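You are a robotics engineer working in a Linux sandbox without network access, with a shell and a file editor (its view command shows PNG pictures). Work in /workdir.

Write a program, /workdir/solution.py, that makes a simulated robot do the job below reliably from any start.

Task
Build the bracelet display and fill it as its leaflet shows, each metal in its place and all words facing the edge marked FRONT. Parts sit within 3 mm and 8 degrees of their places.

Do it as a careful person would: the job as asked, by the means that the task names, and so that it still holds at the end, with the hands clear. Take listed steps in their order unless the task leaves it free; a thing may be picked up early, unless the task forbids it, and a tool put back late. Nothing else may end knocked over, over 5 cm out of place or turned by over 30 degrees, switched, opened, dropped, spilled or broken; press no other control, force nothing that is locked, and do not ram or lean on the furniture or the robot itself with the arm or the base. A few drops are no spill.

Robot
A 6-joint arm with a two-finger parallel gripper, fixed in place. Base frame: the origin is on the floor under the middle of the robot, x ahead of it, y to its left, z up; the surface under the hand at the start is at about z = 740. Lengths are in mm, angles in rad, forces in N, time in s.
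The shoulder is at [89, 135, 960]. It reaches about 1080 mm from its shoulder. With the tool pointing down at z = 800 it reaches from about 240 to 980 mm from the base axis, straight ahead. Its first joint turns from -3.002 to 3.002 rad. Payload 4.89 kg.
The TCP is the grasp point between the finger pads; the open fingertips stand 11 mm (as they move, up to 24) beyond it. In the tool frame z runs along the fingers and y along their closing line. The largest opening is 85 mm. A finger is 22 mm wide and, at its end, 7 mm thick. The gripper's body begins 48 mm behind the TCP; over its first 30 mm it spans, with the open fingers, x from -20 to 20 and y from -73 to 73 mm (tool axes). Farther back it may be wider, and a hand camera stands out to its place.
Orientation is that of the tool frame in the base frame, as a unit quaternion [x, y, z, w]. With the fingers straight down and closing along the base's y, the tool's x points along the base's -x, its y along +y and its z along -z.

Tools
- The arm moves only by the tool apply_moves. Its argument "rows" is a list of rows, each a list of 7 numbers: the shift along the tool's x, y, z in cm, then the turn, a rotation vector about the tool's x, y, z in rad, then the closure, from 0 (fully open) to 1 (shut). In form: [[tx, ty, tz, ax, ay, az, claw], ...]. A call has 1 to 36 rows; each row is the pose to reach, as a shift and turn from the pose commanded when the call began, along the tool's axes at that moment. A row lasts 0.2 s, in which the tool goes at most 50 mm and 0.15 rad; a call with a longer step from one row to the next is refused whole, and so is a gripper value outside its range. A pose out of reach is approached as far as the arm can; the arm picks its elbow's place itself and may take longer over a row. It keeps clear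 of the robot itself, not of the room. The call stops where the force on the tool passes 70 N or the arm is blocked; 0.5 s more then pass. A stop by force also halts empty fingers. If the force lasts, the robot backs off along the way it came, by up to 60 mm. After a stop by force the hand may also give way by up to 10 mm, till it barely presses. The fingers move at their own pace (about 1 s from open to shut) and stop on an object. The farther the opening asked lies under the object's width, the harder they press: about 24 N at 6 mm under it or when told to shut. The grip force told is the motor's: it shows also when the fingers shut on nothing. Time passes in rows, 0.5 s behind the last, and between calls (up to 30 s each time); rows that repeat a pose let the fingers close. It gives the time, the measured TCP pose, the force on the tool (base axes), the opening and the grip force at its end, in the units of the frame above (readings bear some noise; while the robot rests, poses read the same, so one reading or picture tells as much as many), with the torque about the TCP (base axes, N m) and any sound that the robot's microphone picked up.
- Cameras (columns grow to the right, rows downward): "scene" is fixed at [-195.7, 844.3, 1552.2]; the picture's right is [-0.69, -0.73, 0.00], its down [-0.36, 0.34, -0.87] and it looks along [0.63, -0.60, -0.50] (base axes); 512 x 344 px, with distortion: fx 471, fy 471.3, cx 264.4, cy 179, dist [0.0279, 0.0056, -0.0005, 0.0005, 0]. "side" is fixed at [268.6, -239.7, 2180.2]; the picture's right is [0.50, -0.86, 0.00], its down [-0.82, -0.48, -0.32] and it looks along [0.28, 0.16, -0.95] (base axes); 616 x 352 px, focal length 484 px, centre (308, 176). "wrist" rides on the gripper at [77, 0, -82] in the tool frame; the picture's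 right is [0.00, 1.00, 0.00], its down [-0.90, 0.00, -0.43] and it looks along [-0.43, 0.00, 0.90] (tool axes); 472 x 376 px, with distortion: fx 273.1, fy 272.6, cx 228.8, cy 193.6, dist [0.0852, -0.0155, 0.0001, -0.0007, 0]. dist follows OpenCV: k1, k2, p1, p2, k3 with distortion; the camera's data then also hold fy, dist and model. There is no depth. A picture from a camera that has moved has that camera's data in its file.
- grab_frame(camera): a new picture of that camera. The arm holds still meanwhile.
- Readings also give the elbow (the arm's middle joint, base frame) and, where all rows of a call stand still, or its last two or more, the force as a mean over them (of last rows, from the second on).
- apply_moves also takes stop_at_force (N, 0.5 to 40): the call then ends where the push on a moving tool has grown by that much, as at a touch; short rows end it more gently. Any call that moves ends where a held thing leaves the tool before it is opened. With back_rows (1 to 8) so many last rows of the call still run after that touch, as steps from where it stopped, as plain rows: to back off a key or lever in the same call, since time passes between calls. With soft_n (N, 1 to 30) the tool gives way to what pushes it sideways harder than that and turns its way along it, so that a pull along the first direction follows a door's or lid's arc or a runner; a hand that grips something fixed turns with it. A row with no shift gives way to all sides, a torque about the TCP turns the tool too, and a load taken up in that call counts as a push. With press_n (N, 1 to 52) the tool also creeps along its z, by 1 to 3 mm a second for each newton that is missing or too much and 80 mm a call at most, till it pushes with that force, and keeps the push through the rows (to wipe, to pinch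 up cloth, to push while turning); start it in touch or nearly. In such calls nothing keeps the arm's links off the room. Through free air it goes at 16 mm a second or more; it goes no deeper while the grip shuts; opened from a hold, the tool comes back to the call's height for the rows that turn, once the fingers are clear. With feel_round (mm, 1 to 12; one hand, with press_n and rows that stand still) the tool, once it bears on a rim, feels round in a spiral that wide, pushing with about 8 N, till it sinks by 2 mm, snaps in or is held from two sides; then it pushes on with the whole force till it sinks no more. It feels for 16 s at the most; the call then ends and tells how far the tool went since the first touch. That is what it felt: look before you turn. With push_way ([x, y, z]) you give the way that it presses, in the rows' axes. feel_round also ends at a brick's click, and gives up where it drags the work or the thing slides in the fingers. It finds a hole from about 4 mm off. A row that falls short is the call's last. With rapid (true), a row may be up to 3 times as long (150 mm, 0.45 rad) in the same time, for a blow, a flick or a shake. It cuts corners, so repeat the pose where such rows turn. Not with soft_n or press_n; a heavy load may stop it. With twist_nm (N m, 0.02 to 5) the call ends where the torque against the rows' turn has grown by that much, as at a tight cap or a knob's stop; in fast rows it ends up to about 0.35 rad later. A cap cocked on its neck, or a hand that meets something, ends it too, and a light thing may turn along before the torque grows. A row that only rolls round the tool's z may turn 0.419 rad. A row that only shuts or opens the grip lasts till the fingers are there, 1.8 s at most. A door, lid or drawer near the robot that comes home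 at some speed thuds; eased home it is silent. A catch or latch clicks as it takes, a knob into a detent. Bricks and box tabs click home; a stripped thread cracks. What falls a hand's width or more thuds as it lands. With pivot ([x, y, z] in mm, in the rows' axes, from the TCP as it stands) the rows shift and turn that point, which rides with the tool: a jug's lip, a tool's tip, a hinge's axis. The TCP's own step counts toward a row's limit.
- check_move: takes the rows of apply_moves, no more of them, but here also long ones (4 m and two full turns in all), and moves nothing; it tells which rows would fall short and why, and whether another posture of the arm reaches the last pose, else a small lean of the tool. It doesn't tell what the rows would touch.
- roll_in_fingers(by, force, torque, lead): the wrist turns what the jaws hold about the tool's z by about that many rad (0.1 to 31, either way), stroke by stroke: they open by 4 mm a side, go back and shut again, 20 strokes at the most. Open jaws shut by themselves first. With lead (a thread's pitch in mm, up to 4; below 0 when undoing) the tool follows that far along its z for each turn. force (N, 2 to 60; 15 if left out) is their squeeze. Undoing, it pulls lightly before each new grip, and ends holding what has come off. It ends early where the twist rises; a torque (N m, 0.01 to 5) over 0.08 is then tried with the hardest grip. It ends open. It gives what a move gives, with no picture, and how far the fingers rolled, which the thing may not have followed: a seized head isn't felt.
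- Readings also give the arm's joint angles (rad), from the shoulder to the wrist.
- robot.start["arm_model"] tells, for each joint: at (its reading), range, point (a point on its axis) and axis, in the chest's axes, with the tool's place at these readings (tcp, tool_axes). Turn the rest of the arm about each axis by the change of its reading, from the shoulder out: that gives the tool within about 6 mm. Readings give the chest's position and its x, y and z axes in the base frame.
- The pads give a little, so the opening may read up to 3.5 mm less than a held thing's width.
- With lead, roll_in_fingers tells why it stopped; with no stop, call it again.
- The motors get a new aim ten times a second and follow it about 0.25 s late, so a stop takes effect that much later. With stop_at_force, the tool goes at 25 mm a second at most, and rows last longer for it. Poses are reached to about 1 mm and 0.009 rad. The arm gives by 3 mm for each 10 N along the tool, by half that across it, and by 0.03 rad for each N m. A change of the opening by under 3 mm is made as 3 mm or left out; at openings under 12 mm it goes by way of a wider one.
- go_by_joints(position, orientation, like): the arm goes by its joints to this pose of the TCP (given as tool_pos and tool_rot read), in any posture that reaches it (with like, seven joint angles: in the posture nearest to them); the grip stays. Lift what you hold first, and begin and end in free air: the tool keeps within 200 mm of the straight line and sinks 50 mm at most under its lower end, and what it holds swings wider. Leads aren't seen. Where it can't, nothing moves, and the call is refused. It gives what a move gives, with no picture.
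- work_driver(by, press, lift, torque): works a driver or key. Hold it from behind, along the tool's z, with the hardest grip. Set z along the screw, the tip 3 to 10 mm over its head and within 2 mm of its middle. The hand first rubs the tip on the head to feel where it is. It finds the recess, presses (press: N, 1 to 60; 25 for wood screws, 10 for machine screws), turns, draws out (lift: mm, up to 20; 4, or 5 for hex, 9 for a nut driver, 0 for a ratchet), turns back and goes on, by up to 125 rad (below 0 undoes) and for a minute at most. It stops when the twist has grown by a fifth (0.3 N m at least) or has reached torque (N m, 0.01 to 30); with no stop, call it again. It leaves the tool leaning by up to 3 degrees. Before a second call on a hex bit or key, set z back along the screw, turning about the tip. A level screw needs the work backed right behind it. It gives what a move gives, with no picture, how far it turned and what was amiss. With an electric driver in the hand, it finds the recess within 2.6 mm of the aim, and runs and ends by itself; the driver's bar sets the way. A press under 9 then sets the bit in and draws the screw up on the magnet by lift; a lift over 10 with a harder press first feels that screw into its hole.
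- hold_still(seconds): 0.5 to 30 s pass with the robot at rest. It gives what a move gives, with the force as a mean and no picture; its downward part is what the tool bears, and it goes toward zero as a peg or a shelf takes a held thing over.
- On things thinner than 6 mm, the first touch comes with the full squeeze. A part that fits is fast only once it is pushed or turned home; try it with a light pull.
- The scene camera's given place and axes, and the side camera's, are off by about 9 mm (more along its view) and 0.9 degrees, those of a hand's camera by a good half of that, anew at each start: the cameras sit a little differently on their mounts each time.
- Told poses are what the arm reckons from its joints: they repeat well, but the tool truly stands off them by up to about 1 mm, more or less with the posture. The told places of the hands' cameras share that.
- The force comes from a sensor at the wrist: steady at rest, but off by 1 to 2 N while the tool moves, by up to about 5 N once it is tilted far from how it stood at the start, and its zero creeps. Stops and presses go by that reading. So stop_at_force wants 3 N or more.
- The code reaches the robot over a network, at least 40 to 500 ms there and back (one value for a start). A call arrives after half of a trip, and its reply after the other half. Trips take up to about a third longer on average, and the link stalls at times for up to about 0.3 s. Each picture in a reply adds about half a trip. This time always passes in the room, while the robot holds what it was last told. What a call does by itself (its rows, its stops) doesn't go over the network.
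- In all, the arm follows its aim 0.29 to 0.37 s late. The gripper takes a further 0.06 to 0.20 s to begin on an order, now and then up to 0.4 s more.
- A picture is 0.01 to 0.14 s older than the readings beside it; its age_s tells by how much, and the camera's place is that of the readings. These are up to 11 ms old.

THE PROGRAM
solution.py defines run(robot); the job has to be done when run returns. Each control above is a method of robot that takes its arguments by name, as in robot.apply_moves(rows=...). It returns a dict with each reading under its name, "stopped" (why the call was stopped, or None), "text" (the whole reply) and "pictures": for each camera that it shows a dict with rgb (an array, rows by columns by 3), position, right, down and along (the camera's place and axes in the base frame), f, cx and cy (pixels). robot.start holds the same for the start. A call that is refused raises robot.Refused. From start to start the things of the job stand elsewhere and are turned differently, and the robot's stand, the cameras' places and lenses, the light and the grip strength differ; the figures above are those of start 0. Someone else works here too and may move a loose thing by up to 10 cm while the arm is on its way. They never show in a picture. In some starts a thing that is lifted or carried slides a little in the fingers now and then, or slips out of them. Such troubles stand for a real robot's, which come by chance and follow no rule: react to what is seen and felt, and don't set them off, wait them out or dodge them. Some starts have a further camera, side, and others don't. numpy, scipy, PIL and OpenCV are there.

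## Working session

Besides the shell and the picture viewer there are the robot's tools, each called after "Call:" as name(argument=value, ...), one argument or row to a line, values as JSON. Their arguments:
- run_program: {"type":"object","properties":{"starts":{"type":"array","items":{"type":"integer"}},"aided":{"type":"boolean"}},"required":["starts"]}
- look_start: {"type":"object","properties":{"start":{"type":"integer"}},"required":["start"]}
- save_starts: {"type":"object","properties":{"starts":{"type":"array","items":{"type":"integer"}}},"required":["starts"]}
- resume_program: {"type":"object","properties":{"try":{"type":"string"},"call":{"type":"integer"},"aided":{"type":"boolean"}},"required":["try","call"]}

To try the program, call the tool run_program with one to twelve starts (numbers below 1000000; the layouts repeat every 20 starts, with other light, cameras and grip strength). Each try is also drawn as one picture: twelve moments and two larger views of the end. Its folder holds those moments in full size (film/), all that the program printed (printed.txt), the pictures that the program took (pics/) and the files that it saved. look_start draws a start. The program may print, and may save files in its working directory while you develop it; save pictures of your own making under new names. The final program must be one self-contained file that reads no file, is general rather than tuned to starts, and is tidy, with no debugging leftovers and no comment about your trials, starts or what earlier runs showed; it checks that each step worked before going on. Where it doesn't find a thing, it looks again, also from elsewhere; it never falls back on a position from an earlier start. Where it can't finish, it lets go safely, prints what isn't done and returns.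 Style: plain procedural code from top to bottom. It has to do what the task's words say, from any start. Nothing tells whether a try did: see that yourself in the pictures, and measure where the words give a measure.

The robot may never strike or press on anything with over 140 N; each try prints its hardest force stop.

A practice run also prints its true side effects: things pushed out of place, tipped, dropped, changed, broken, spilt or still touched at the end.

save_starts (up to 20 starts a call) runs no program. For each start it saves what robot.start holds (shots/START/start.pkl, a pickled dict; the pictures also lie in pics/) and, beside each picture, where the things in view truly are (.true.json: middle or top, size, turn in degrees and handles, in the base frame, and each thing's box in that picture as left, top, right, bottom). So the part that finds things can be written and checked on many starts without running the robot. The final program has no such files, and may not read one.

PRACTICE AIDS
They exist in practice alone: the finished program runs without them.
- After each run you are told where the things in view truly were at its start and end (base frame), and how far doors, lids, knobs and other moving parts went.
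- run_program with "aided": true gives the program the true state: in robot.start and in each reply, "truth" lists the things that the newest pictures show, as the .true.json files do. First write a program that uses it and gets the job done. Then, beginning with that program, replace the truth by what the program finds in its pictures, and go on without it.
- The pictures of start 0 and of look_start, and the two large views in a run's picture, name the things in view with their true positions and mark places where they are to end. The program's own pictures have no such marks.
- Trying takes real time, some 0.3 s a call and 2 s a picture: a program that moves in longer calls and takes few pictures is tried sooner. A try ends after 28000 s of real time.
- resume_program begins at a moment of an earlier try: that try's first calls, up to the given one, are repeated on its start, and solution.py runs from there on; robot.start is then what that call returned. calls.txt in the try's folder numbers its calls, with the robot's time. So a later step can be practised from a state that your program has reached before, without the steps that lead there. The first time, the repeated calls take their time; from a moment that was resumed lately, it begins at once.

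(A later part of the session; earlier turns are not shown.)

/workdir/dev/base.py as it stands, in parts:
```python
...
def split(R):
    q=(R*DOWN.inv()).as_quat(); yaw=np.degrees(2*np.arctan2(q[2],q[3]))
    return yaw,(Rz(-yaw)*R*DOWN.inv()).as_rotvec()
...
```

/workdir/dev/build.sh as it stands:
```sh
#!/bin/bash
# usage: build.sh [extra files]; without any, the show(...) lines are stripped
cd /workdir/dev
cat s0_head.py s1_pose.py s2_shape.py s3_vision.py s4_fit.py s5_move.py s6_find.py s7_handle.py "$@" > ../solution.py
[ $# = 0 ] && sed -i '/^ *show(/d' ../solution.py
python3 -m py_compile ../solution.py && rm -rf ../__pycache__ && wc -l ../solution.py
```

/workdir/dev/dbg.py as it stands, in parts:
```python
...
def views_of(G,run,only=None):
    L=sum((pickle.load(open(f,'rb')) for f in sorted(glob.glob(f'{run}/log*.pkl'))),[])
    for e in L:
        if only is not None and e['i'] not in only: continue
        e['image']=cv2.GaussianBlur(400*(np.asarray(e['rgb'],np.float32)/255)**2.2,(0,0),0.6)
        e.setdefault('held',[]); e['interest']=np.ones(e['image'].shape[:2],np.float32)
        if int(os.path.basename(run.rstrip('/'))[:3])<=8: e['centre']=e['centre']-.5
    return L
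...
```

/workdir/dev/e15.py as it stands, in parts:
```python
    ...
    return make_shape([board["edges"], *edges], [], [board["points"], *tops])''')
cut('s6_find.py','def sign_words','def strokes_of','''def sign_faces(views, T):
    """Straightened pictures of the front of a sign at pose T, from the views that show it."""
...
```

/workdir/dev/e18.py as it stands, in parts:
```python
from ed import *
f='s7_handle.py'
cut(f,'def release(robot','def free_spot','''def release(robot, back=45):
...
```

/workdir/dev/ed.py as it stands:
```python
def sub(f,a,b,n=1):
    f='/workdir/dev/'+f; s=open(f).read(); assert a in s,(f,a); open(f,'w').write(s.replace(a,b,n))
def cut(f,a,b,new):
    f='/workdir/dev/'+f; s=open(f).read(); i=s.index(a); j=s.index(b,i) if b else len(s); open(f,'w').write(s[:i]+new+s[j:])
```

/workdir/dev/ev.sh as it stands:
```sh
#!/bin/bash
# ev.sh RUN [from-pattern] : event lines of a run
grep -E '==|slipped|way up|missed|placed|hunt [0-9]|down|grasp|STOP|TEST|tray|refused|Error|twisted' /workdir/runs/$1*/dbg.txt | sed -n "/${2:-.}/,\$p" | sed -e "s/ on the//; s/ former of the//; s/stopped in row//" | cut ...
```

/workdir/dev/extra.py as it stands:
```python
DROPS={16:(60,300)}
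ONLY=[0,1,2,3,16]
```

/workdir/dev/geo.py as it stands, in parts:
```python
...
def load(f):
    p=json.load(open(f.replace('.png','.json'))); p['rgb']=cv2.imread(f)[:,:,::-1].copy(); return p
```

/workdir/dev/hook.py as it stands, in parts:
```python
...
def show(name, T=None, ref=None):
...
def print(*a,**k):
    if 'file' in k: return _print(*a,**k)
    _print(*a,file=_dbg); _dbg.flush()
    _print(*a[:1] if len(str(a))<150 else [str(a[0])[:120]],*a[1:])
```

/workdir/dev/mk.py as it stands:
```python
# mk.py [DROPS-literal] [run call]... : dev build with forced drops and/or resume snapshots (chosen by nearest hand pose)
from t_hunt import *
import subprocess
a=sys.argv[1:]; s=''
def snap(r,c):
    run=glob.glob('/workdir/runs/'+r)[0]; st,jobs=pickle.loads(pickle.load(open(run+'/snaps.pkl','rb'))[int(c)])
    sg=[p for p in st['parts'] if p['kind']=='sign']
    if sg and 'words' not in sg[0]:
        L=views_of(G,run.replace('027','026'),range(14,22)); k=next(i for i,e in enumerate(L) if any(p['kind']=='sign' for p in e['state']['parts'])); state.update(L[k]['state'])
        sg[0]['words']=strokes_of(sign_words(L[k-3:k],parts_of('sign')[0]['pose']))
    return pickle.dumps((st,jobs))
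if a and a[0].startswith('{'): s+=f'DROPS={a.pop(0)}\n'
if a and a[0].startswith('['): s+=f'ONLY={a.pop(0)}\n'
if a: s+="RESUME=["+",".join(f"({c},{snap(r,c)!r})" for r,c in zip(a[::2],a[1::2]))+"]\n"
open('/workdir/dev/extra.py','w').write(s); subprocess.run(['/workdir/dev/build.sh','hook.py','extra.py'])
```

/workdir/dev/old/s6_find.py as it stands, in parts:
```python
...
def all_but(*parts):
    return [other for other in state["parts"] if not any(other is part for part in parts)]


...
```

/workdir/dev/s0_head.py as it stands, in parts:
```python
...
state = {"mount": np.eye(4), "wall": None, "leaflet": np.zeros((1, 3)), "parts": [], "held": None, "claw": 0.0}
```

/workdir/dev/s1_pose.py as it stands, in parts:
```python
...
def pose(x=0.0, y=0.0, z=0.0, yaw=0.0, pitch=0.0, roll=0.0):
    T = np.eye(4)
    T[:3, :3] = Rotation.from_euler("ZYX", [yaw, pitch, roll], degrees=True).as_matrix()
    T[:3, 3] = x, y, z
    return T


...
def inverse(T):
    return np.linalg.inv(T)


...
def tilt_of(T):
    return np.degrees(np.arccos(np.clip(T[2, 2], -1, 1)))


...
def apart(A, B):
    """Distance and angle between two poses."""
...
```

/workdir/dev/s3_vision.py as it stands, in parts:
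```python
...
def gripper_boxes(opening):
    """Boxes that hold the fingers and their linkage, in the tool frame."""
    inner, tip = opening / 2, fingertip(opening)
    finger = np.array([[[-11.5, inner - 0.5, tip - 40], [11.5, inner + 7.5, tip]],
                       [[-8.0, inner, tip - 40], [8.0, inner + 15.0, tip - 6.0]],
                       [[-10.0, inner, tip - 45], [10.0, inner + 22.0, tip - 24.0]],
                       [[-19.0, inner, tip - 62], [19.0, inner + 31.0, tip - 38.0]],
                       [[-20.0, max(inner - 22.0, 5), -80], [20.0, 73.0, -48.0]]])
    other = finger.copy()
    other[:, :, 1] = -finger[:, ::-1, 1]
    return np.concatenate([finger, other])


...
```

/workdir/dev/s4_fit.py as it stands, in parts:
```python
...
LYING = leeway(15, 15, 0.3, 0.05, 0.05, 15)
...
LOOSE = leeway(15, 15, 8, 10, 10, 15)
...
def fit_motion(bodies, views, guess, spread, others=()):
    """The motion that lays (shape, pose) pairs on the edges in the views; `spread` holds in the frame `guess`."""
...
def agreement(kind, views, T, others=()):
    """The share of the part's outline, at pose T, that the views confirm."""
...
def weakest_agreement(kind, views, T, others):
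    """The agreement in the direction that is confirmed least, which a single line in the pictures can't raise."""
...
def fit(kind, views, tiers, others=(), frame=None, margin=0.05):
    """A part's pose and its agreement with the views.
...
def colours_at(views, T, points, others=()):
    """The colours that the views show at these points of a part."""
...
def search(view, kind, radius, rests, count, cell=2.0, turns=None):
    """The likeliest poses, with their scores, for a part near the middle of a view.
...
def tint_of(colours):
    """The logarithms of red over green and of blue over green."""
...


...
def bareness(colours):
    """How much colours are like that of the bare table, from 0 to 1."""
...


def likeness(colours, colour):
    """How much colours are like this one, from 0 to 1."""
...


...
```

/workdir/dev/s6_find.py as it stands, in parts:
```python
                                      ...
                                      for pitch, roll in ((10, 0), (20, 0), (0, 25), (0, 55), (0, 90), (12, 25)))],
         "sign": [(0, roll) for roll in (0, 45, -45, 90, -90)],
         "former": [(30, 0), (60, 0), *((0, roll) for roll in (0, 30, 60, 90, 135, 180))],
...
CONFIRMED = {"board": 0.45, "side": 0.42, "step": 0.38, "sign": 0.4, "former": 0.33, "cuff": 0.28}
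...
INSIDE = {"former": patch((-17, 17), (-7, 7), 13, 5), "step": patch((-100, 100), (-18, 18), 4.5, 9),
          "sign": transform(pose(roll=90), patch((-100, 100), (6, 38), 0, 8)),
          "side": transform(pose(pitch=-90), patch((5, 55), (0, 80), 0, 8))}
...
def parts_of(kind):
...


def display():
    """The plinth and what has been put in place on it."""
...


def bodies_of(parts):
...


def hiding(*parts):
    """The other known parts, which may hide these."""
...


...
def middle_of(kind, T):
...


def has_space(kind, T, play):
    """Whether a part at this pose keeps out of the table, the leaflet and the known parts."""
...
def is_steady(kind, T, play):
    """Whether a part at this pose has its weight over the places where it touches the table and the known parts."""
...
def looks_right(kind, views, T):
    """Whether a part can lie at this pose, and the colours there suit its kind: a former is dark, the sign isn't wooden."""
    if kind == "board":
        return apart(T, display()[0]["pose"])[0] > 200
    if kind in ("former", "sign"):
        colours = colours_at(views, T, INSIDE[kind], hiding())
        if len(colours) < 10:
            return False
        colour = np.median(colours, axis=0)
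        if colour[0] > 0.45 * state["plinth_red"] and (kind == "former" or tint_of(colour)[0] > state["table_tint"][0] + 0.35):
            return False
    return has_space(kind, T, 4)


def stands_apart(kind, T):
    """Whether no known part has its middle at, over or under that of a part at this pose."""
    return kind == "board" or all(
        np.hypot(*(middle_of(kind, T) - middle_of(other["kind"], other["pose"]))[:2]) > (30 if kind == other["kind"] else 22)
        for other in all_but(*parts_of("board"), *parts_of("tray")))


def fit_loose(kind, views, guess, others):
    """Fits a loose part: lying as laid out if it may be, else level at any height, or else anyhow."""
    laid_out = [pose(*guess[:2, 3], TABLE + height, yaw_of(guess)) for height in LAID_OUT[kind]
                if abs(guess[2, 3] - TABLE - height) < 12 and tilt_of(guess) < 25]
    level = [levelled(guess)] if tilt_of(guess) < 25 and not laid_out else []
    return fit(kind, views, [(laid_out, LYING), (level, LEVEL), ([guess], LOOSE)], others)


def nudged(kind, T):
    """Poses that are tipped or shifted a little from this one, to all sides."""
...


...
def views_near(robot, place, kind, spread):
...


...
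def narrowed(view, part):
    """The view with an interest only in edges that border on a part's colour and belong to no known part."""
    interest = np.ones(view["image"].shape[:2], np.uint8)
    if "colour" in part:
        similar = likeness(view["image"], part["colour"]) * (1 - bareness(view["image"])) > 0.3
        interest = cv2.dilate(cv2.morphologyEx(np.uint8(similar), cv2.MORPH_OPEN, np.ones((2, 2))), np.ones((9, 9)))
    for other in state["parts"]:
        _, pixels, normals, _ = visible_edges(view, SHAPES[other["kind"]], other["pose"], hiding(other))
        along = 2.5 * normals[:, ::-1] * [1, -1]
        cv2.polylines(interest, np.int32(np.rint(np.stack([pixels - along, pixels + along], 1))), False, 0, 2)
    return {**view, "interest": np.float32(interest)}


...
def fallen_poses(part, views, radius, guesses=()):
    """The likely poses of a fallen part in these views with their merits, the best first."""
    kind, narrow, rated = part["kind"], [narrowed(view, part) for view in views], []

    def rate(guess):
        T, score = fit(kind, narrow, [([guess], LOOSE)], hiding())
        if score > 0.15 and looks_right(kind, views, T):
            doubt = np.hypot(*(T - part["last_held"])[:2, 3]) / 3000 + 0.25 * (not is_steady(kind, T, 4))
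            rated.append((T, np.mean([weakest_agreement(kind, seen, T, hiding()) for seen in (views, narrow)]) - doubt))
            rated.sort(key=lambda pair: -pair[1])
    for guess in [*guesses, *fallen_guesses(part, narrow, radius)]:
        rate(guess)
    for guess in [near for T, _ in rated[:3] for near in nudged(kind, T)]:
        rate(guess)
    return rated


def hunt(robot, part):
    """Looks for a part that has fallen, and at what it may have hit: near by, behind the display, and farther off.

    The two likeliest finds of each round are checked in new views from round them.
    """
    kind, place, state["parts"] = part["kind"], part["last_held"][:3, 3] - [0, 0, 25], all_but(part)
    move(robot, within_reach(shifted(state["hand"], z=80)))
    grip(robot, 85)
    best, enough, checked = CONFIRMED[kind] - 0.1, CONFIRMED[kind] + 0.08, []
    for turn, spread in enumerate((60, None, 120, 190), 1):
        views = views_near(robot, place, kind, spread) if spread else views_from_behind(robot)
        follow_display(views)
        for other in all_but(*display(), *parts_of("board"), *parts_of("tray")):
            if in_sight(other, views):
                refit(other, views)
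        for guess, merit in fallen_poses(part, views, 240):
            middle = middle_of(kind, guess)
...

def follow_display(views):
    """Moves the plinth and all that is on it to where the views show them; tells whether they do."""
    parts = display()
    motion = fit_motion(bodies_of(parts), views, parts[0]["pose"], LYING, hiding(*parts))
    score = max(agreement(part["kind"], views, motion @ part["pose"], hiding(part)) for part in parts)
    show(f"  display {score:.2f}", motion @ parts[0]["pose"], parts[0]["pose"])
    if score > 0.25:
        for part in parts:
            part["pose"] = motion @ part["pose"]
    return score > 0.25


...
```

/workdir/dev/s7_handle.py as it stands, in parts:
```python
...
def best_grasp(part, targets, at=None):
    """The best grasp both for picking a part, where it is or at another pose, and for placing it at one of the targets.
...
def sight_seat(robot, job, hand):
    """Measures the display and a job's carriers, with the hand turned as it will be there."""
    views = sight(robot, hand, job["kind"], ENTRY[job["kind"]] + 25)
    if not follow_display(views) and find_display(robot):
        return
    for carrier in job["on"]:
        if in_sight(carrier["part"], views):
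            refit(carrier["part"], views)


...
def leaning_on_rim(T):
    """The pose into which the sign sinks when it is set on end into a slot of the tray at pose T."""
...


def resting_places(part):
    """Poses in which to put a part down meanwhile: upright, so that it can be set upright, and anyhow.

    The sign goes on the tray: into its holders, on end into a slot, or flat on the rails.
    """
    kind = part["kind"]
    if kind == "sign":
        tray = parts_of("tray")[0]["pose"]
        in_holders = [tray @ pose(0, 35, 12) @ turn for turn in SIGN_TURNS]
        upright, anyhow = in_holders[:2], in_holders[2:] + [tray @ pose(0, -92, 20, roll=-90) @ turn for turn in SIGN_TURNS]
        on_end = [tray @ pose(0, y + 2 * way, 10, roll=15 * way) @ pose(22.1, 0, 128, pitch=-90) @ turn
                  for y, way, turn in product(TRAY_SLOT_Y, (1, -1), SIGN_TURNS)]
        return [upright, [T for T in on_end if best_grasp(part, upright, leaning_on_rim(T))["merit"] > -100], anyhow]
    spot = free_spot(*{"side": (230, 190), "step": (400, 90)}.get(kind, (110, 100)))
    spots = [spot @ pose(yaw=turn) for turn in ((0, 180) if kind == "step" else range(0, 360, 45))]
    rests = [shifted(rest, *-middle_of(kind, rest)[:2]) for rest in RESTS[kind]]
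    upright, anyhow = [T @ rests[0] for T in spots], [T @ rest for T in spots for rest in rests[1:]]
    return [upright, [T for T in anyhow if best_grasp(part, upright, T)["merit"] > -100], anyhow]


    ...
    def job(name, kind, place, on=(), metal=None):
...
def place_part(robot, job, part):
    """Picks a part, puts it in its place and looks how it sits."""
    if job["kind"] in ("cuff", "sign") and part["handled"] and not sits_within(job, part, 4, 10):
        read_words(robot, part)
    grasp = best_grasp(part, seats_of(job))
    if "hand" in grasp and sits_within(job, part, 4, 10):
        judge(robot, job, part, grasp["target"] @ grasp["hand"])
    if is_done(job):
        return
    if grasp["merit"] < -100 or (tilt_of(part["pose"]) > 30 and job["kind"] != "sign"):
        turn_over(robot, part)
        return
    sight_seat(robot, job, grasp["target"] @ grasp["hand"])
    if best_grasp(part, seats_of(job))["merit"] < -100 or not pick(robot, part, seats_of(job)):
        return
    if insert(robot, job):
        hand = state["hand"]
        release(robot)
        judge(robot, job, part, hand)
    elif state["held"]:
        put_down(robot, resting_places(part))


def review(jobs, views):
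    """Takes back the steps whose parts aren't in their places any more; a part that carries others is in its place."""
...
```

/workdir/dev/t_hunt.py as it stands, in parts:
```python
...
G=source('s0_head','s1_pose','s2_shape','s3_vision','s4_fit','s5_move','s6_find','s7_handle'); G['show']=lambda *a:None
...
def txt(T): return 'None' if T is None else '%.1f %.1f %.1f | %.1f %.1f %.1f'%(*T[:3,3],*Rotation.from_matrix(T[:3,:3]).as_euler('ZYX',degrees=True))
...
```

View /workdir/pics/a.png

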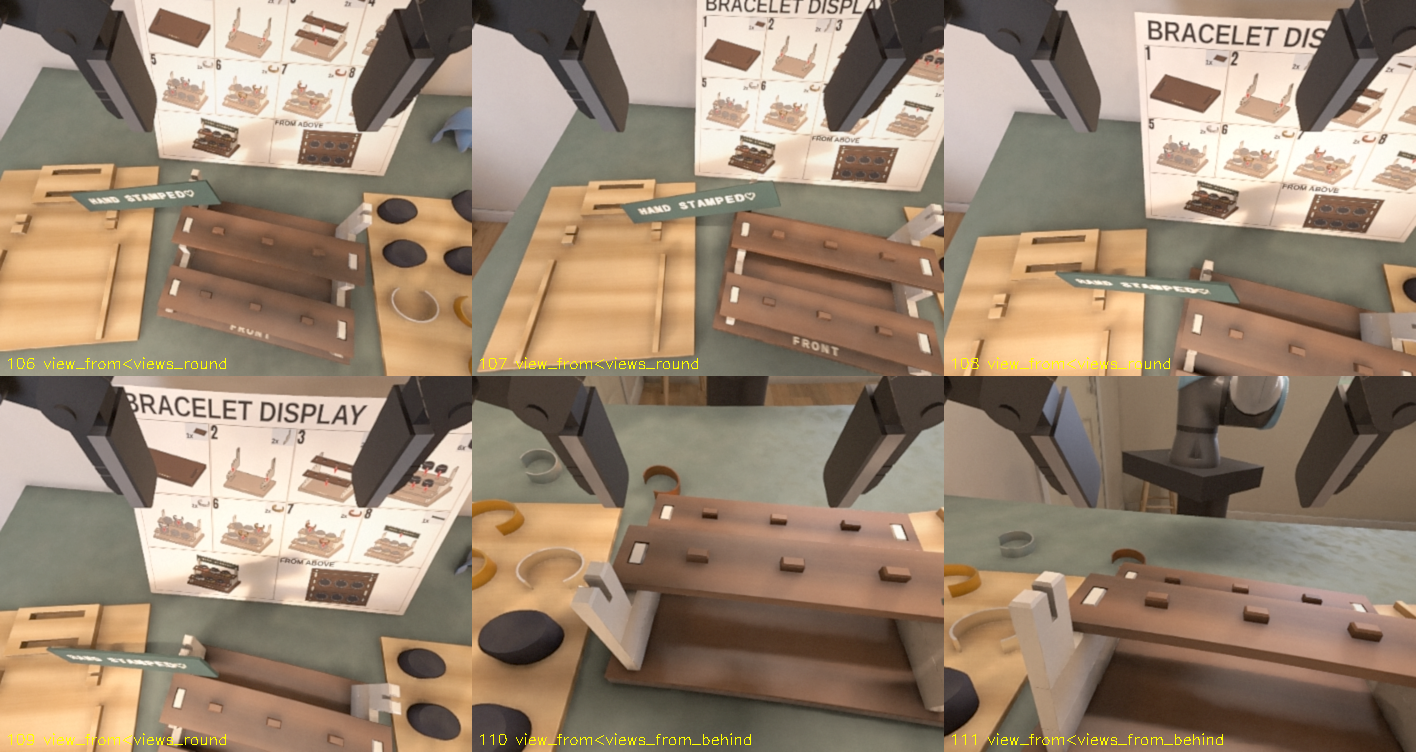

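```bash
cd /workdir/dev; export OMP_NUM_THREADS=1 OPENBLAS_NUM_THREADS=1; mkdir -p old/ctx8; cp s?_*.py old/ctx8/; cat > e19.py <<'E'
from ed import *
f='s6_find.py'
sub(f,'''"sign": [(0, roll) for roll in (0, 45, -45, 90, -90)],''','''"sign": list(product((0, 10, 20, 30), (0, 45, -45, 90))),''')
sub('s3_vision.py','[[-20.0, max(inner - 22.0, 5), -80], [20.0, 73.0, -48.0]]','[[-20.0, 0.0, -80.0], [20.0, 73.0, -48.0]]')
cut(f,'def follow_display(views):',None,'''def follow_display(views, guesses=()):
    """Moves the plinth and all that is on it to where the views show them; tells whether they do."""
    parts, found = display(), []
    for guess in [parts[0]["pose"], *guesses]:
        jump = guess @ inverse(parts[0]["pose"])
        motion = fit_motion([(shape, jump @ T) for shape, T in bodies_of(parts)], views, guess, LYING, hiding(*parts)) @ jump
        others = [(shape, motion @ T) for shape, T in bodies_of(parts)] + hiding(*parts)
        found.append(([agreement(part["kind"], views, motion @ part["pose"], others) for part in parts], motion))
    scores, motion = max(found, key=lambda pair: sum(pair[0]))
    show(f"  display {max(scores):.2f}", motion @ parts[0]["pose"], parts[0]["pose"])
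    if max(scores) > 0.29:
        for part in parts:
            part["pose"] = motion @ part["pose"]
    return max(scores) > 0.29


def find_display(robot):
    """Looks for the display from higher up, in case it has been moved."""
    plinth = display()[0]["pose"]
    views = views_near(robot, plinth[:3, 3], "plinth", 50)
    nearby = [plinth @ pose(x, y, 0, yaw) for x, y, yaw in product((-12, 0, 12), (-12, 0, 12), (-5, 0, 5))]
    afar = [min(T, T @ pose(yaw=180), key=lambda turned: apart(plinth, turned)[1])
            for view in views for _, T in search(view, "plinth", 220, [pose()], 2, 3.0)]
    return follow_display(views, nearby + afar)
''')
f='s7_handle.py'
sub(f,'''if grasp["merit"] < -100 or (tilt_of(part["pose"]) > 30 and job["kind"] != "sign"):''','''if grasp["merit"] < -100 or tilt_of(part["pose"]) > 30:''')
sub(f,'''leaning_on_rim(T))["merit"] > -100]''','''leaning_on_rim(T))["merit"] > -13]''')
sub(f,'''    follow_display(views)
    review(jobs, views)''','''    if follow_display(views) or find_display(robot):
        review(jobs, views)''')
sub(f,'''    follow_display(views)
    if tilt_of(T) < 12:''','''    if not follow_display(views):
        find_display(robot)
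    if tilt_of(T) < 12:''')
E
python3 e19.py; cat > t_disp.py <<'E'
from t_hunt import *
G['show']=lambda n,T=None,r=None: print('   ',n,txt(T))
L=views_of(G,'/workdir/runs/030_start17',range(117,123)); state.update(L[122]['state'])
G['views_near']=lambda *a:L[119:123]; t=time.time(); print(find_display(None),time.time()-t)
L=views_of(G,'/workdir/runs/030_start9',range(106,110)); state.update(L[105]['state']); sg=parts_of('sign')[0]
S=pickle.load(open('/workdir/runs/030_start9/snaps.pkl','rb'))
for n,s in S.items():
    st,_=pickle.loads(s); f=[p for p in st['parts'] if p['fallen'] and p['kind']=='sign']
    if f: break
state.update(st); sg=f[0]; state['parts']=all_but(sg); t=time.time()
for T,m in fallen_poses(sg,L[106:110],240)[:3]: print(txt(T),m)
print(time.time()-t)
E
python3 t_disp.py; python3 t_e16.py | cut -c1-90
```

```text
      display 0.38 527.5 339.1 739.9 | -141.5 0.0 0.0
True 18.3091983795166
445.7 673.6 796.3 | 135.0 23.3 13.4 0.2287399590770261
445.1 684.1 805.0 | 133.6 20.7 1.7 0.13063087231265474
448.9 675.0 789.1 | 134.1 24.4 2.8 0.12661148875020165
290.18394207954407
0 676.4 315.4 740.0 | -97.5  12 from rails ['-7.3 r6.0 x-11 lean 38 tilt 38 y113', '-7.3 r
1 244.1 714.9 740.0 | -45.1  10 from rails ['-7.3 r6.0 x-11 lean 38 tilt 38 y113', '-7.3 r
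2 679.0 219.5 740.0 | -91.7  12 from rails ['-7.3 r6.0 x-11 lean 38 tilt 38 y113', '-7.3 r
3 338.7 688.8 740.0 | -44.1  8 from rails ['-15.5 r2.9 x-14 lean 52 tilt 53 y51', '-15.5 r
4 227.3 735.6 740.0 | -42.0  10 from rails ['-7.3 r6.0 x-11 lean 38 tilt 38 y113', '-7.3 r
5 314.7 717.8 740.0 | -44.6  8 from rails ['-15.5 r2.9 x-14 lean 52 tilt 53 y51', '-15.5 r
6 676.8 196.1 740.0 | -94.5  12 from rails ['-7.3 r6.0 x-11 lean 38 tilt 38 y113', '-7.3 r
7 223.2 732.8 740.0 | -45.8  10 from rails ['-7.3 r6.0 x-11 lean 38 tilt 38 y113', '-7.3 r
8 284.9 671.5 740.0 | -47.2  12 from rails ['-7.3 r6.0 x-11 lean 38 tilt 38 y113', '-7.3 r
9 304.5 730.6 740.0 | -37.4  8 from rails ['-15.5 r2.9 x14 lean 53 tilt 53 y51', '-15.5 r2
10 267.7 698.6 740.0 | -36.1  8 from rails ['-15.5 r2.9 x-14 lean 52 tilt 53 y51', '-15.5 
11 348.0 617.0 740.0 | -45.0  10 from rails ['-7.3 r6.0 x-11 lean 38 tilt 38 y113', '-7.3 
12 290.2 667.4 740.0 | -35.6  8 from rails ['-15.5 r2.9 x-14 lean 52 tilt 53 y51', '-15.5 
13 349.9 682.6 740.0 | -44.9  8 from rails ['-15.5 r2.9 x-14 lean 52 tilt 53 y51', '-15.5 
14 287.7 672.8 740.0 | -43.5  10 from rails ['-7.3 r6.0 x-11 lean 38 tilt 38 y113', '-7.3 
15 682.9 284.0 740.0 | -86.7  10 from rails ['-7.3 r6.0 x-11 lean 38 tilt 38 y113', '-7.3 
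16 334.3 627.1 740.0 | -42.0  10 from rails ['-7.3 r6.0 x-11 lean 38 tilt 38 y113', '-7.3 
17 388.0 575.4 740.0 | -34.9  8 from rails ['-10.6 r5.9 x-47 lean 45 tilt 30 y51', '-10.6 
18 750.7 -282.3 740.0 | -140. 10 from rails ['-7.3 r6.0 x-11 lean 38 tilt 38 y113', '-7.3 
19 206.5 760.5 740.0 | -43.8  8 from rails ['-7.3 r6.0 x-11 lean 38 tilt 38 y113', '-7.3 r
```

```bash
cd /workdir/dev; export OMP_NUM_THREADS=1 OPENBLAS_NUM_THREADS=1; nproc; cat > t_disp.py <<'E'
from t_hunt import *
import cProfile,pstats
L=views_of(G,'/workdir/runs/030_start9',range(106,110)); V=L[106:110]
S=pickle.load(open('/workdir/runs/030_start9/snaps.pkl','rb'))
for n,s in S.items():
    st,_=pickle.loads(s); f=[p for p in st['parts'] if p['fallen'] and p['kind']=='sign']
    if f: break
state.update(st); sg=f[0]; state['parts']=all_but(sg); N=[narrowed(v,sg) for v in V]
T=pose(445.7,673.6,796.3,135,23.3,13.4)
for W in (N,V):
  X,s=fit('sign',W,[([T]+nudged('sign',T),LOOSE)],hiding()); print(txt(X),s,is_steady('sign',X,4),[weakest_agreement('sign',w,X,hiding()) for w in (V,N)])
print(sg['colour'],tint_of(sg['colour']),state['table_tint'],np.median(colours_at(V,X,INSIDE['sign']),0))
cv2.imwrite('/workdir/pics/a.png',np.hstack([np.uint8(v['rgb']*(.3+.7*n['interest'][...,None])) for v,n in zip(V[:3],N)])[100:330,:,::-1])
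if len(sys.argv)>1:
  p=cProfile.Profile(); p.runcall(fallen_poses,sg,V,240); pstats.Stats(p).sort_stats('cumtime').print_stats(14)
E
python3 t_disp.py 1 | cut -c1-150 | grep -v '^$'
```

```text
1
443.3 671.1 801.9 | 133.6 24.1 16.1 0.36016335957662476 True [np.float64(0.39497023989659313), np.float64(0.24702570746506736)]
442.0 672.3 801.0 | 133.5 24.9 16.3 0.6043713830037777 True [np.float64(0.5154287690558946), np.float64(0.35725600416312525)]
[24.85 27.53 20.51] [-0.1  -0.27] [ 0.05 -0.37] [61.19 66.98 47.27]
         64643358 function calls (64641418 primitive calls) in 238.301 seconds
   Ordered by: cumulative time
   List reduced from 234 to 14 due to restriction <14>
   ncalls  tottime  percall  cumtime  percall filename:lineno(function)
        1    0.002    0.002  238.301  238.301 s6_find:415(fallen_poses)
        1    0.067    0.067  201.903  201.903 s6_find:396(fallen_guesses)
        4   88.514   22.129  200.484   50.121 s4_fit:143(search)
    88452   11.888    0.000   85.407    0.001 s3_vision:88(visible_edges)
   358440   19.487    0.000   40.027    0.000 s3_vision:25(project)
      388    0.008    0.000   36.132    0.093 s6_find:419(rate)
    11576    0.549    0.000   34.334    0.003 s3_vision:133(edge_equations)
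      388    0.008    0.000   33.467    0.086 s4_fit:50(fit)
      388    0.242    0.001   29.125    0.075 s4_fit:15(fit_motion)
    88904    0.818    0.000   17.633    0.000 s3_vision:77(blocked)
   245728    7.351    0.000   16.343    0.000 s3_vision:67(hidden)
  2236426   15.282    0.000   15.282    0.000 {method 'reduce' of 'numpy.ufunc' objects}
   729557    0.807    0.000   13.455    0.000 s1_pose:23(inverse)
      380    6.485    0.017   13.445    0.035 s4_fit:126(edge_maps)
```

View /workdir/pics/a.png

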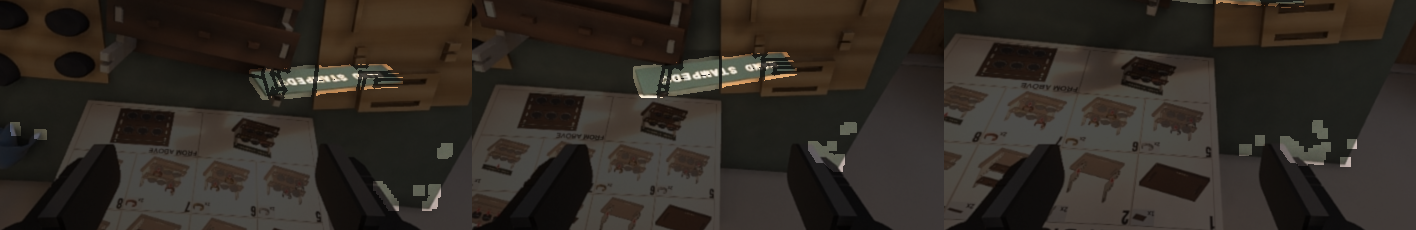

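```bash
cd /workdir/dev; export OMP_NUM_THREADS=1 OPENBLAS_NUM_THREADS=1; cat > e20.py <<'E'
from ed import *
f='s6_find.py'
sub(f,'''    for guess in [near for T, _ in rated[:3] for near in nudged(kind, T)]:
        rate(guess)
''','''    for count in (3, 2, 1):
        for guess in [near for T, _ in rated[:count] for near in nudged(kind, T)]:
            rate(guess)
''')
E
python3 e20.py; python3 mk.py '{16:(60,300)}' '[0,1,2,3,16]'
```

```text
2025 ../solution.py
```

Call:
run_program(
  starts=[9,12,17],
  aided=true,
)

```text
start 9: the program ran to its end; ended at 1201 s after 594 calls; force stops 0; side effects: none; picture: runs/031_start9/film.png
truly, at the start (base frame, mm): display plinth middle [522.0, 498.0, 749.0], turned -52.0 degrees; stepped side middle [354.0, 796.0, 815.0], turned 53.0 degrees; cuff former middle [707.0, 375.0, 761.0], turned -45.0 degrees; aluminium wide cuff middle [583.0, 145.0, 747.0], turned -103.0 degrees; stepped side middle [380.0, 829.0, 815.0], turned 53.0 degrees; cuff former middle [771.0, 311.0, 761.0], turned -45.0 degrees; brass wide cuff middle [670.0, 211.0, 755.0], turned -45.0 degrees; cuff former middle [849.0, 232.0, 761.0], turned -112.0 degrees; cuff former middle [943.0, 305.0, 758.0], turned 132.0 degrees; display step middle [286.0, 707.0, 766.0], turned -37.0 degrees; cuff former middle [757.0, 424.0, 761.0], turned -45.0 degrees; copper wide cuff middle [783.0, 196.0, 755.0], turned -45.0 degrees; display step middle [238.0, 643.0, 766.0], turned -37.0 degrees; cuff former middle [855.0, 354.0, 761.0], turned -105.0 degrees; aluminium wide cuff middle [656.0, 324.0, 755.0], turned -45.0 degrees; brass wide cuff middle [720.0, 260.0, 755.0], turned -45.0 degrees
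truly, at the end (base frame, mm): display plinth middle [522.0, 498.0, 749.0], turned -52.0 degrees; stepped side middle [592.0, 409.0, 809.0], turned -52.0 degrees; cuff former middle [707.0, 375.0, 761.0], turned -45.0 degrees; stepped side middle [452.0, 587.0, 809.0], turned -52.0 degrees; cuff former middle [771.0, 311.0, 761.0], turned -45.0 degrees; brass wide cuff middle [670.0, 211.0, 755.0], turned -45.0 degrees; cuff former middle [849.0, 232.0, 761.0], turned -112.0 degrees; cuff former middle [943.0, 305.0, 758.0], turned 132.0 degrees; display step middle [540.0, 512.0, 828.0], turned 128.0 degrees; cuff former middle [757.0, 424.0, 761.0], turned -45.0 degrees; copper wide cuff middle [783.0, 196.0, 755.0], turned -45.0 degrees; display step middle [477.0, 462.0, 792.0], turned 128.0 degrees; cuff former middle [855.0, 354.0, 761.0], turned -105.0 degrees; aluminium wide cuff middle [656.0, 324.0, 755.0], turned -45.0 degrees; brass wide cuff middle [720.0, 260.0, 755.0], turned -45.0 degrees; copper wide cuff middle [487.0, 286.0, 747.0], turned -105.0 degrees
The side slipped out of the fingers.
The display is built and filled.
cpu 667

start 12: the program ran to its end; ended at 1145 s after 542 calls; force stops 0; side effects: none; picture: runs/031_start12/film.png
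truly, at the start (base frame, mm): display plinth middle [522.0, 420.0, 749.0], turned -35.0 degrees; stepped side middle [338.0, 734.0, 815.0], turned 54.0 degrees; cuff former middle [707.0, 304.0, 761.0], turned -45.0 degrees; aluminium wide cuff middle [607.0, 203.0, 755.0], turned -45.0 degrees; stepped side middle [362.0, 768.0, 815.0], turned 54.0 degrees; cuff former middle [771.0, 240.0, 761.0], turned -45.0 degrees; brass wide cuff middle [490.0, 190.0, 747.0], turned 72.0 degrees; cuff former middle [747.0, 13.0, 759.0], turned -151.0 degrees; cuff former middle [915.0, 255.0, 759.0], turned 9.0 degrees; display step middle [273.0, 643.0, 766.0], turned -36.0 degrees; cuff former middle [757.0, 353.0, 761.0], turned -45.0 degrees; copper wide cuff middle [783.0, 126.0, 755.0], turned -45.0 degrees; display step middle [226.0, 578.0, 766.0], turned -36.0 degrees; cuff former middle [882.0, 145.0, 759.0], turned -12.0 degrees; aluminium wide cuff middle [656.0, 253.0, 755.0], turned -45.0 degrees; brass wide cuff middle [720.0, 189.0, 755.0], turned -45.0 degrees
truly, at the end (base frame, mm): display plinth middle [522.0, 420.0, 749.0], turned -36.0 degrees; stepped side middle [614.0, 355.0, 809.0], turned -36.0 degrees; cuff former middle [707.0, 304.0, 761.0], turned -45.0 degrees; aluminium wide cuff middle [607.0, 203.0, 755.0], turned -45.0 degrees; stepped side middle [430.0, 486.0, 810.0], turned -36.0 degrees; cuff former middle [771.0, 240.0, 761.0], turned -45.0 degrees; brass wide cuff middle [490.0, 190.0, 747.0], turned 72.0 degrees; cuff former middle [747.0, 13.0, 759.0], turned -151.0 degrees; cuff former middle [915.0, 255.0, 759.0], turned 9.0 degrees; display step middle [535.0, 439.0, 829.0], turned 145.0 degrees; cuff former middle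 [757.0, 353.0, 761.0], turned -45.0 degrees; copper wide cuff middle [783.0, 126.0, 755.0], turned -45.0 degrees; display step middle [489.0, 374.0, 793.0], turned 144.0 degrees; cuff former middle [882.0, 145.0, 759.0], turned -12.0 degrees; aluminium wide cuff middle [656.0, 253.0, 755.0], turned -45.0 degrees; brass wide cuff middle [720.0, 189.0, 755.0], turned -45.0 degrees
Not done: sign
cpu 955

start 17: the program ran to its end; ended at 1303 s after 594 calls; force stops 0; side effects: none; picture: runs/031_start17/film.png
truly, at the start (base frame, mm): display plinth middle [537.0, 334.0, 749.0], turned -138.0 degrees; stepped side middle [435.0, 643.0, 815.0], turned 55.0 degrees; cuff former middle [742.0, 269.0, 761.0], turned -45.0 degrees; aluminium wide cuff middle [559.0, 72.0, 747.0], turned -24.0 degrees; stepped side middle [459.0, 677.0, 815.0], turned 55.0 degrees; cuff former middle [806.0, 205.0, 761.0], turned -45.0 degrees; brass wide cuff middle [621.0, 185.0, 755.0], turned 37.0 degrees; cuff former middle [907.0, 98.0, 758.0], turned -3.0 degrees; cuff former middle [951.0, 169.0, 761.0], turned -113.0 degrees; display step middle [371.0, 551.0, 766.0], turned -35.0 degrees; cuff former middle [778.0, 339.0, 761.0], turned 112.0 degrees; copper wide cuff middle [810.0, 50.0, 755.0], turned 76.0 degrees; display step middle [325.0, 485.0, 766.0], turned -35.0 degrees; cuff former middle [856.0, 255.0, 761.0], turned -45.0 degrees; aluminium wide cuff middle [692.0, 218.0, 755.0], turned -45.0 degrees; brass wide cuff middle [755.0, 154.0, 755.0], turned -45.0 degrees
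truly, at the end (base frame, mm): display plinth middle [537.0, 334.0, 749.0], turned -138.0 degrees; stepped side middle [453.0, 258.0, 809.0], turned -138.0 degrees; cuff former middle [742.0, 269.0, 761.0], turned -45.0 degrees; aluminium wide cuff middle [559.0, 72.0, 747.0], turned -24.0 degrees; stepped side middle [621.0, 409.0, 809.0], turned -138.0 degrees; cuff former middle [806.0, 205.0, 761.0], turned -45.0 degrees; brass wide cuff middle [621.0, 185.0, 755.0], turned 37.0 degrees; cuff former middle [907.0, 98.0, 758.0], turned -3.0 degrees; cuff former middle [951.0, 169.0, 761.0], turned -113.0 degrees; display step middle [552.0, 317.0, 828.0], turned -138.0 degrees; cuff former middle [778.0, 339.0, 761.0], turned 112.0 degrees; copper wide cuff middle [810.0, 50.0, 755.0], turned 76.0 degrees; display step middle [498.0, 376.0, 792.0], turned -138.0 degrees; cuff former middle [856.0, 255.0, 761.0], turned -45.0 degrees; aluminium wide cuff middle [692.0, 218.0, 755.0], turned -45.0 degrees; brass wide cuff middle [755.0, 154.0, 755.0], turned -45.0 degrees
Not done: sign
cpu 780
```

```bash
cd /workdir/dev; for s in 9 12 17; do echo "--- $s"; N=40 ./ev.sh 031_start$s 'TEST' | grep -v tray | head -24; done
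```

```text
--- 9
[110] TEST drop sign 196 d d -127.3 -25.7 37.0 | 5.8 0.1 -0.4
[118] hunt 0.58 437.3 668.5 802.3 | 138.9 24.4 11.5
[118]   way up 27 -0.09 1.03 -0.09 0.22
[122] == sign 437.3 668.5 802.3 | -41.1 -24.4 -11.5
[124]   way up 27 0.56 -0.09 0.06 -0.35
[128]   way up 27 -0.01 -0.09 -0.08 -0.09
[128]   grasp merit 2.6 room 50.0 w 4 0.0 0.0 38.4 | 0.0 0.0 0.0
[132]   down 0 0 True slide 0.0 d 0.4 0.1 -0.2 | -0.2 0.2 -0.1
[136]   way up 0 0.56 -0.35 0.08 -0.33
[136]   placed True d 0.4 0.9 -0.3 | -0.2 0.0 0.0
--- 12
[68] TEST drop sign 104 d d -71.1 5.5 39.0 | 0.2 0.1 -0.5
[76] hunt 0.24 467.9 581.1 747.0 | -24.3 2.3 18.4
[128] == sign 382.7 462.7 749.3 | -126.1 -0.7 1.4
--- 17
[67] TEST drop sign 92 d d -15.7 -67.3 35.6 | 19.5 0.0 -0.1
[96] == sign 482.8 409.7 739.3 | -137.4 0.4 -15.5
[104] == sign 482.8 409.7 739.3 | -137.4 0.4 -15.5
[112] == sign 482.8 409.7 739.3 | -137.4 0.4 -15.5
[120] == sign 482.8 409.7 739.3 | -137.4 0.4 -15.5
[128] == sign 482.8 409.7 739.3 | -137.4 0.4 -15.5
[136] == sign 482.8 409.7 739.3 | -137.4 0.4 -15.5
[144] == sign 482.8 409.7 739.3 | -137.4 0.4 -15.5
[152] == sign 482.8 409.7 739.3 | -137.4 0.4 -15.5
[160] == sign 482.8 409.7 739.3 | -137.4 0.4 -15.5
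```

```bash
cd /workdir/dev; export OMP_NUM_THREADS=1 OPENBLAS_NUM_THREADS=1; python3 ov.py 031_start12 69,70,71 1 3 n; cp ../pics/a.png ../pics/b.png; python3 ov.py 031_start17 68,69,70 1 3 n; python3 -c "
import cv2,numpy as np
cv2.imwrite('/workdir/pics/a.png',np.vstack([cv2.imread('/workdir/pics/b.png'),cv2.imread('/workdir/pics/a.png')]))"; grep -h hunt ../runs/031_start1[27]/dbg.txt
```

```text
[72] hunt wide 0.20 468.0 581.7 745.8 | -24.2 2.7 18.7
[76] hunt 0.24 467.9 581.1 747.0 | -24.3 2.3 18.4
```

View /workdir/pics/a.png

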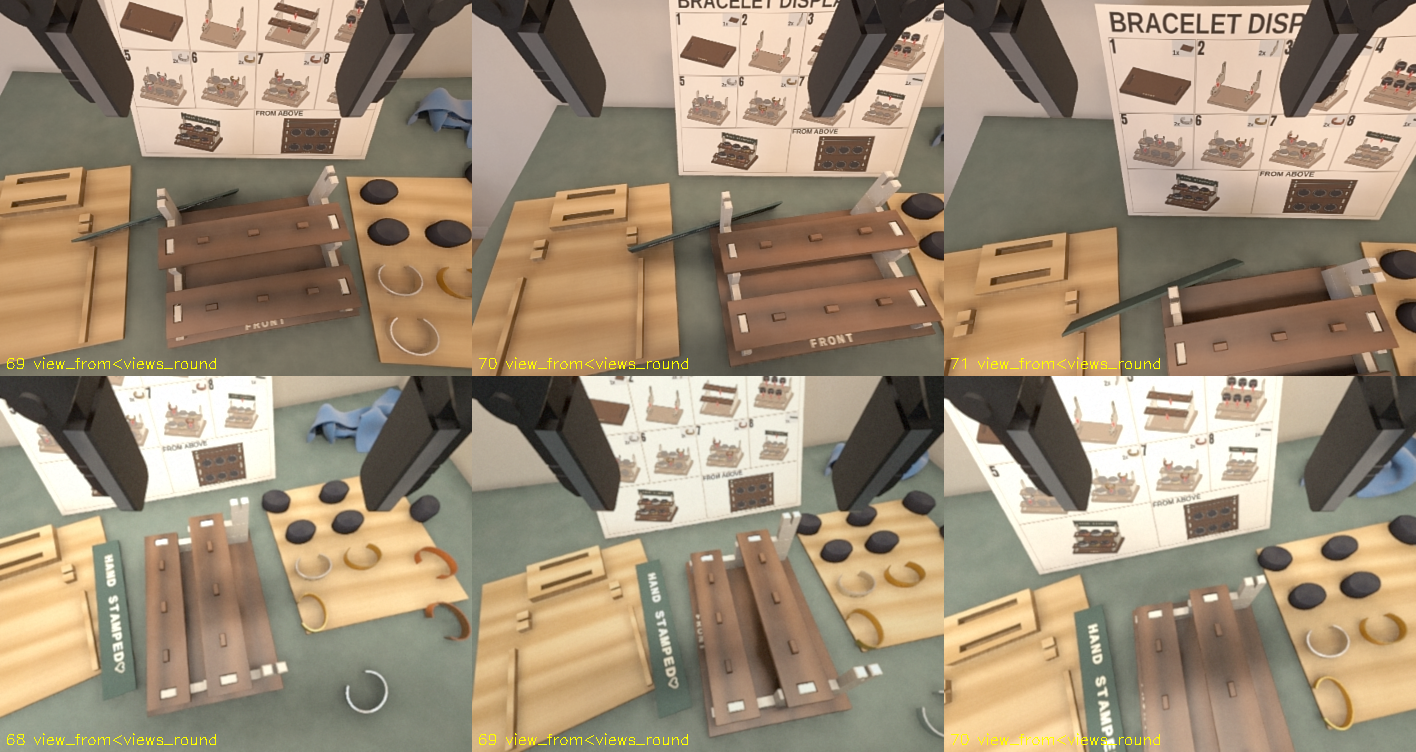

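```bash
cd /workdir/dev; export OMP_NUM_THREADS=1 OPENBLAS_NUM_THREADS=1; cat > e21.py <<'E'
from ed import *
f='s6_find.py'
sub(f,'''        similar = likeness(view["image"], part["colour"]) * (1 - bareness(view["image"])) > 0.3
''','''        similar = likeness(view["image"], part["colour"]) * (1 - bareness(view["image"]) * (part["kind"] != "sign")) > 0.3
''')
sub(f,'''    """The view with an interest only in edges that border on a part's colour and belong to no known part."""''','''    """The view with an interest only in edges that border on a part's colour and belong to no known part.

    The table's colour is left out, but for the sign, which is much like it.
    """''')
sub(f,'''    if kind == "board":
        return apart(T, display()[0]["pose"])[0] > 200
    if kind in ("former", "sign"):''','''    if kind in ("former", "sign"):''')
sub(f,'''    return has_space(kind, T, 4)''','''    return kind == "board" or has_space(kind, T, 4)''')
cut(f,'def stands_apart','def fit_loose','''def stands_apart(kind, T):
    """Whether a large part at this pose is away from the plinth, and no known part has its middle at, over or under its."""
    if kind not in ("former", "cuff") and apart(T, display()[0]["pose"])[0] < 200:
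        return False
    return kind == "board" or all(
        np.hypot(*(middle_of(kind, T) - middle_of(other["kind"], other["pose"]))[:2]) > (30 if kind == other["kind"] else 22)
        for other in all_but(*parts_of("board"), *parts_of("tray")))


''')
E
python3 e21.py; cat > t_fall.py <<'E'
# t_fall.py RUN KIND i0:i1 radius
from t_hunt import *
run=glob.glob('/workdir/runs/'+sys.argv[1])[0]; a,b=map(int,sys.argv[3].split(':'))
L=views_of(G,run,range(a,b)); V=L[a:b]
S=pickle.load(open(run+'/snaps.pkl','rb'))
for n,s in S.items():
    x,_=pickle.loads(s); g=[p for p in x['parts'] if p['fallen'] and p['kind']==sys.argv[2]]
    if g and n<V[0]['n']: st,f=x,g
state.update(st); sg=f[0]; state['parts']=all_but(sg); t=time.time()
if 'colour' in sg: print('bareness of its colour %.2f'%bareness(sg['colour']))
R=fallen_poses(sg,V,int(sys.argv[4]))
for T,m in R[:1]+[r for r in R if np.linalg.norm(middle_of(sg['kind'],r[0])-middle_of(sg['kind'],R[0][0]))>15][:2]: print(txt(T),'%.2f'%m)
print('%.0fs'%(time.time()-t))
if R:
  sg['pose']=R[0][0]; state['parts'].append(sg); print([round(best_grasp(sg,p)['merit'],1) for p in resting_places(sg)])
E
python3 t_fall.py 031_start17 sign 68:72 240;  python3 t_fall.py 031_start12 sign 73:77 130
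```

```text
bareness of its colour 0.97
472.4 447.3 751.7 | -131.0 0.0 90.5 0.63
524.7 507.2 747.0 | -130.9 -0.8 83.9 0.44
523.3 507.8 747.2 | -130.9 0.0 87.5 0.40
220s
[-999.0, np.float64(-118.3), np.float64(-4.0)]
bareness of its colour 0.34
467.9 581.1 746.9 | 155.7 -2.6 -18.5 0.33
530.4 800.4 780.2 | 52.7 17.7 94.7 0.19
530.4 800.9 781.2 | 53.0 18.3 94.6 0.19
161s
[np.float64(-1.1), np.float64(-12.1), -999.0]
```

```bash
cd /workdir/dev; export OMP_NUM_THREADS=1 OPENBLAS_NUM_THREADS=1; python3 - <<'E'
from ed import *
sub('s6_find.py','best, enough, checked = CONFIRMED[kind] - 0.1, CONFIRMED[kind] + 0.08, []','best, enough, checked = 0.2, CONFIRMED[kind] + 0.08, []')
E
grep -h -A1 TEST ../runs/031_start1[27]/dbg.txt ../runs/030_start12/dbg.txt| grep snap
```

```text
[68] snap 312
[67] snap 295
[67] snap 301
```

```bash
cd /workdir/dev; export OMP_NUM_THREADS=1 OPENBLAS_NUM_THREADS=1; python3 mk.py 031_start12 312 031_start17 295 030_start12 301
```

```text
2027 ../solution.py
```

Call:
resume_program(
  try="031_start12",
  call=312,
  aided=true,
)

```text
start 12: the program ran to its end; ended at 1005 s after 167 calls; force stops 0; side effects: none; picture: runs/032_start12/film.png
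truly, at the start (base frame, mm): display plinth middle [522.0, 420.0, 749.0], turned -35.0 degrees; stepped side middle [338.0, 734.0, 815.0], turned 54.0 degrees; cuff former middle [707.0, 304.0, 761.0], turned -45.0 degrees; aluminium wide cuff middle [607.0, 203.0, 755.0], turned -45.0 degrees; stepped side middle [362.0, 768.0, 815.0], turned 54.0 degrees; cuff former middle [771.0, 240.0, 761.0], turned -45.0 degrees; brass wide cuff middle [490.0, 190.0, 747.0], turned 72.0 degrees; cuff former middle [747.0, 13.0, 759.0], turned -151.0 degrees; cuff former middle [915.0, 255.0, 759.0], turned 9.0 degrees; display step middle [273.0, 643.0, 766.0], turned -36.0 degrees; cuff former middle [757.0, 353.0, 761.0], turned -45.0 degrees; copper wide cuff middle [783.0, 126.0, 755.0], turned -45.0 degrees; display step middle [226.0, 578.0, 766.0], turned -36.0 degrees; cuff former middle [882.0, 145.0, 759.0], turned -12.0 degrees; aluminium wide cuff middle [656.0, 253.0, 755.0], turned -45.0 degrees; brass wide cuff middle [720.0, 189.0, 755.0], turned -45.0 degrees
truly, at the end (base frame, mm): display plinth middle [522.0, 420.0, 749.0], turned -36.0 degrees; stepped side middle [614.0, 355.0, 809.0], turned -36.0 degrees; cuff former middle [707.0, 304.0, 761.0], turned -45.0 degrees; aluminium wide cuff middle [607.0, 203.0, 755.0], turned -45.0 degrees; stepped side middle [430.0, 486.0, 809.0], turned -36.0 degrees; cuff former middle [771.0, 240.0, 761.0], turned -45.0 degrees; brass wide cuff middle [490.0, 190.0, 747.0], turned 72.0 degrees; cuff former middle [747.0, 13.0, 759.0], turned -151.0 degrees; cuff former middle [915.0, 255.0, 759.0], turned 9.0 degrees; display step middle [535.0, 439.0, 828.0], turned 145.0 degrees; cuff former middle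 [757.0, 353.0, 761.0], turned -45.0 degrees; copper wide cuff middle [783.0, 126.0, 755.0], turned -45.0 degrees; display step middle [488.0, 374.0, 792.0], turned 144.0 degrees; cuff former middle [882.0, 145.0, 759.0], turned -12.0 degrees; aluminium wide cuff middle [656.0, 253.0, 755.0], turned -45.0 degrees; brass wide cuff middle [720.0, 189.0, 755.0], turned -45.0 degrees
left []
cpu 821
```

Call:
resume_program(
  try="031_start17",
  call=295,
  aided=true,
)

```text
start 17: the program ran to its end; ended at 3212 s after 984 calls; force stops 0; side effects: none; picture: runs/033_start17/film.png
truly, at the start (base frame, mm): display plinth middle [537.0, 334.0, 749.0], turned -138.0 degrees; stepped side middle [435.0, 643.0, 815.0], turned 55.0 degrees; cuff former middle [742.0, 269.0, 761.0], turned -45.0 degrees; aluminium wide cuff middle [559.0, 72.0, 747.0], turned -24.0 degrees; stepped side middle [459.0, 677.0, 815.0], turned 55.0 degrees; cuff former middle [806.0, 205.0, 761.0], turned -45.0 degrees; brass wide cuff middle [621.0, 185.0, 755.0], turned 37.0 degrees; cuff former middle [907.0, 98.0, 758.0], turned -3.0 degrees; cuff former middle [951.0, 169.0, 761.0], turned -113.0 degrees; display step middle [371.0, 551.0, 766.0], turned -35.0 degrees; cuff former middle [778.0, 339.0, 761.0], turned 112.0 degrees; copper wide cuff middle [810.0, 50.0, 755.0], turned 76.0 degrees; display step middle [325.0, 485.0, 766.0], turned -35.0 degrees; cuff former middle [856.0, 255.0, 761.0], turned -45.0 degrees; aluminium wide cuff middle [692.0, 218.0, 755.0], turned -45.0 degrees; brass wide cuff middle [755.0, 154.0, 755.0], turned -45.0 degrees
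truly, at the end (base frame, mm): display plinth middle [537.0, 334.0, 749.0], turned -138.0 degrees; stepped side middle [453.0, 258.0, 809.0], turned -138.0 degrees; cuff former middle [742.0, 269.0, 761.0], turned -45.0 degrees; aluminium wide cuff middle [559.0, 72.0, 747.0], turned -24.0 degrees; stepped side middle [621.0, 409.0, 809.0], turned -138.0 degrees; cuff former middle [806.0, 205.0, 761.0], turned -45.0 degrees; brass wide cuff middle [621.0, 185.0, 755.0], turned 37.0 degrees; cuff former middle [907.0, 98.0, 758.0], turned -3.0 degrees; cuff former middle [951.0, 169.0, 761.0], turned -113.0 degrees; display step middle [552.0, 317.0, 828.0], turned -138.0 degrees; cuff former middle [778.0, 339.0, 761.0], turned 112.0 degrees; copper wide cuff middle [810.0, 50.0, 755.0], turned 76.0 degrees; display step middle [498.0, 376.0, 792.0], turned -138.0 degrees; cuff former middle [856.0, 255.0, 761.0], turned -45.0 degrees; aluminium wide cuff middle [692.0, 218.0, 755.0], turned -45.0 degrees; brass wide cuff middle [755.0, 154.0, 755.0], turned -45.0 degrees
left ['sign']
cpu 5325
```

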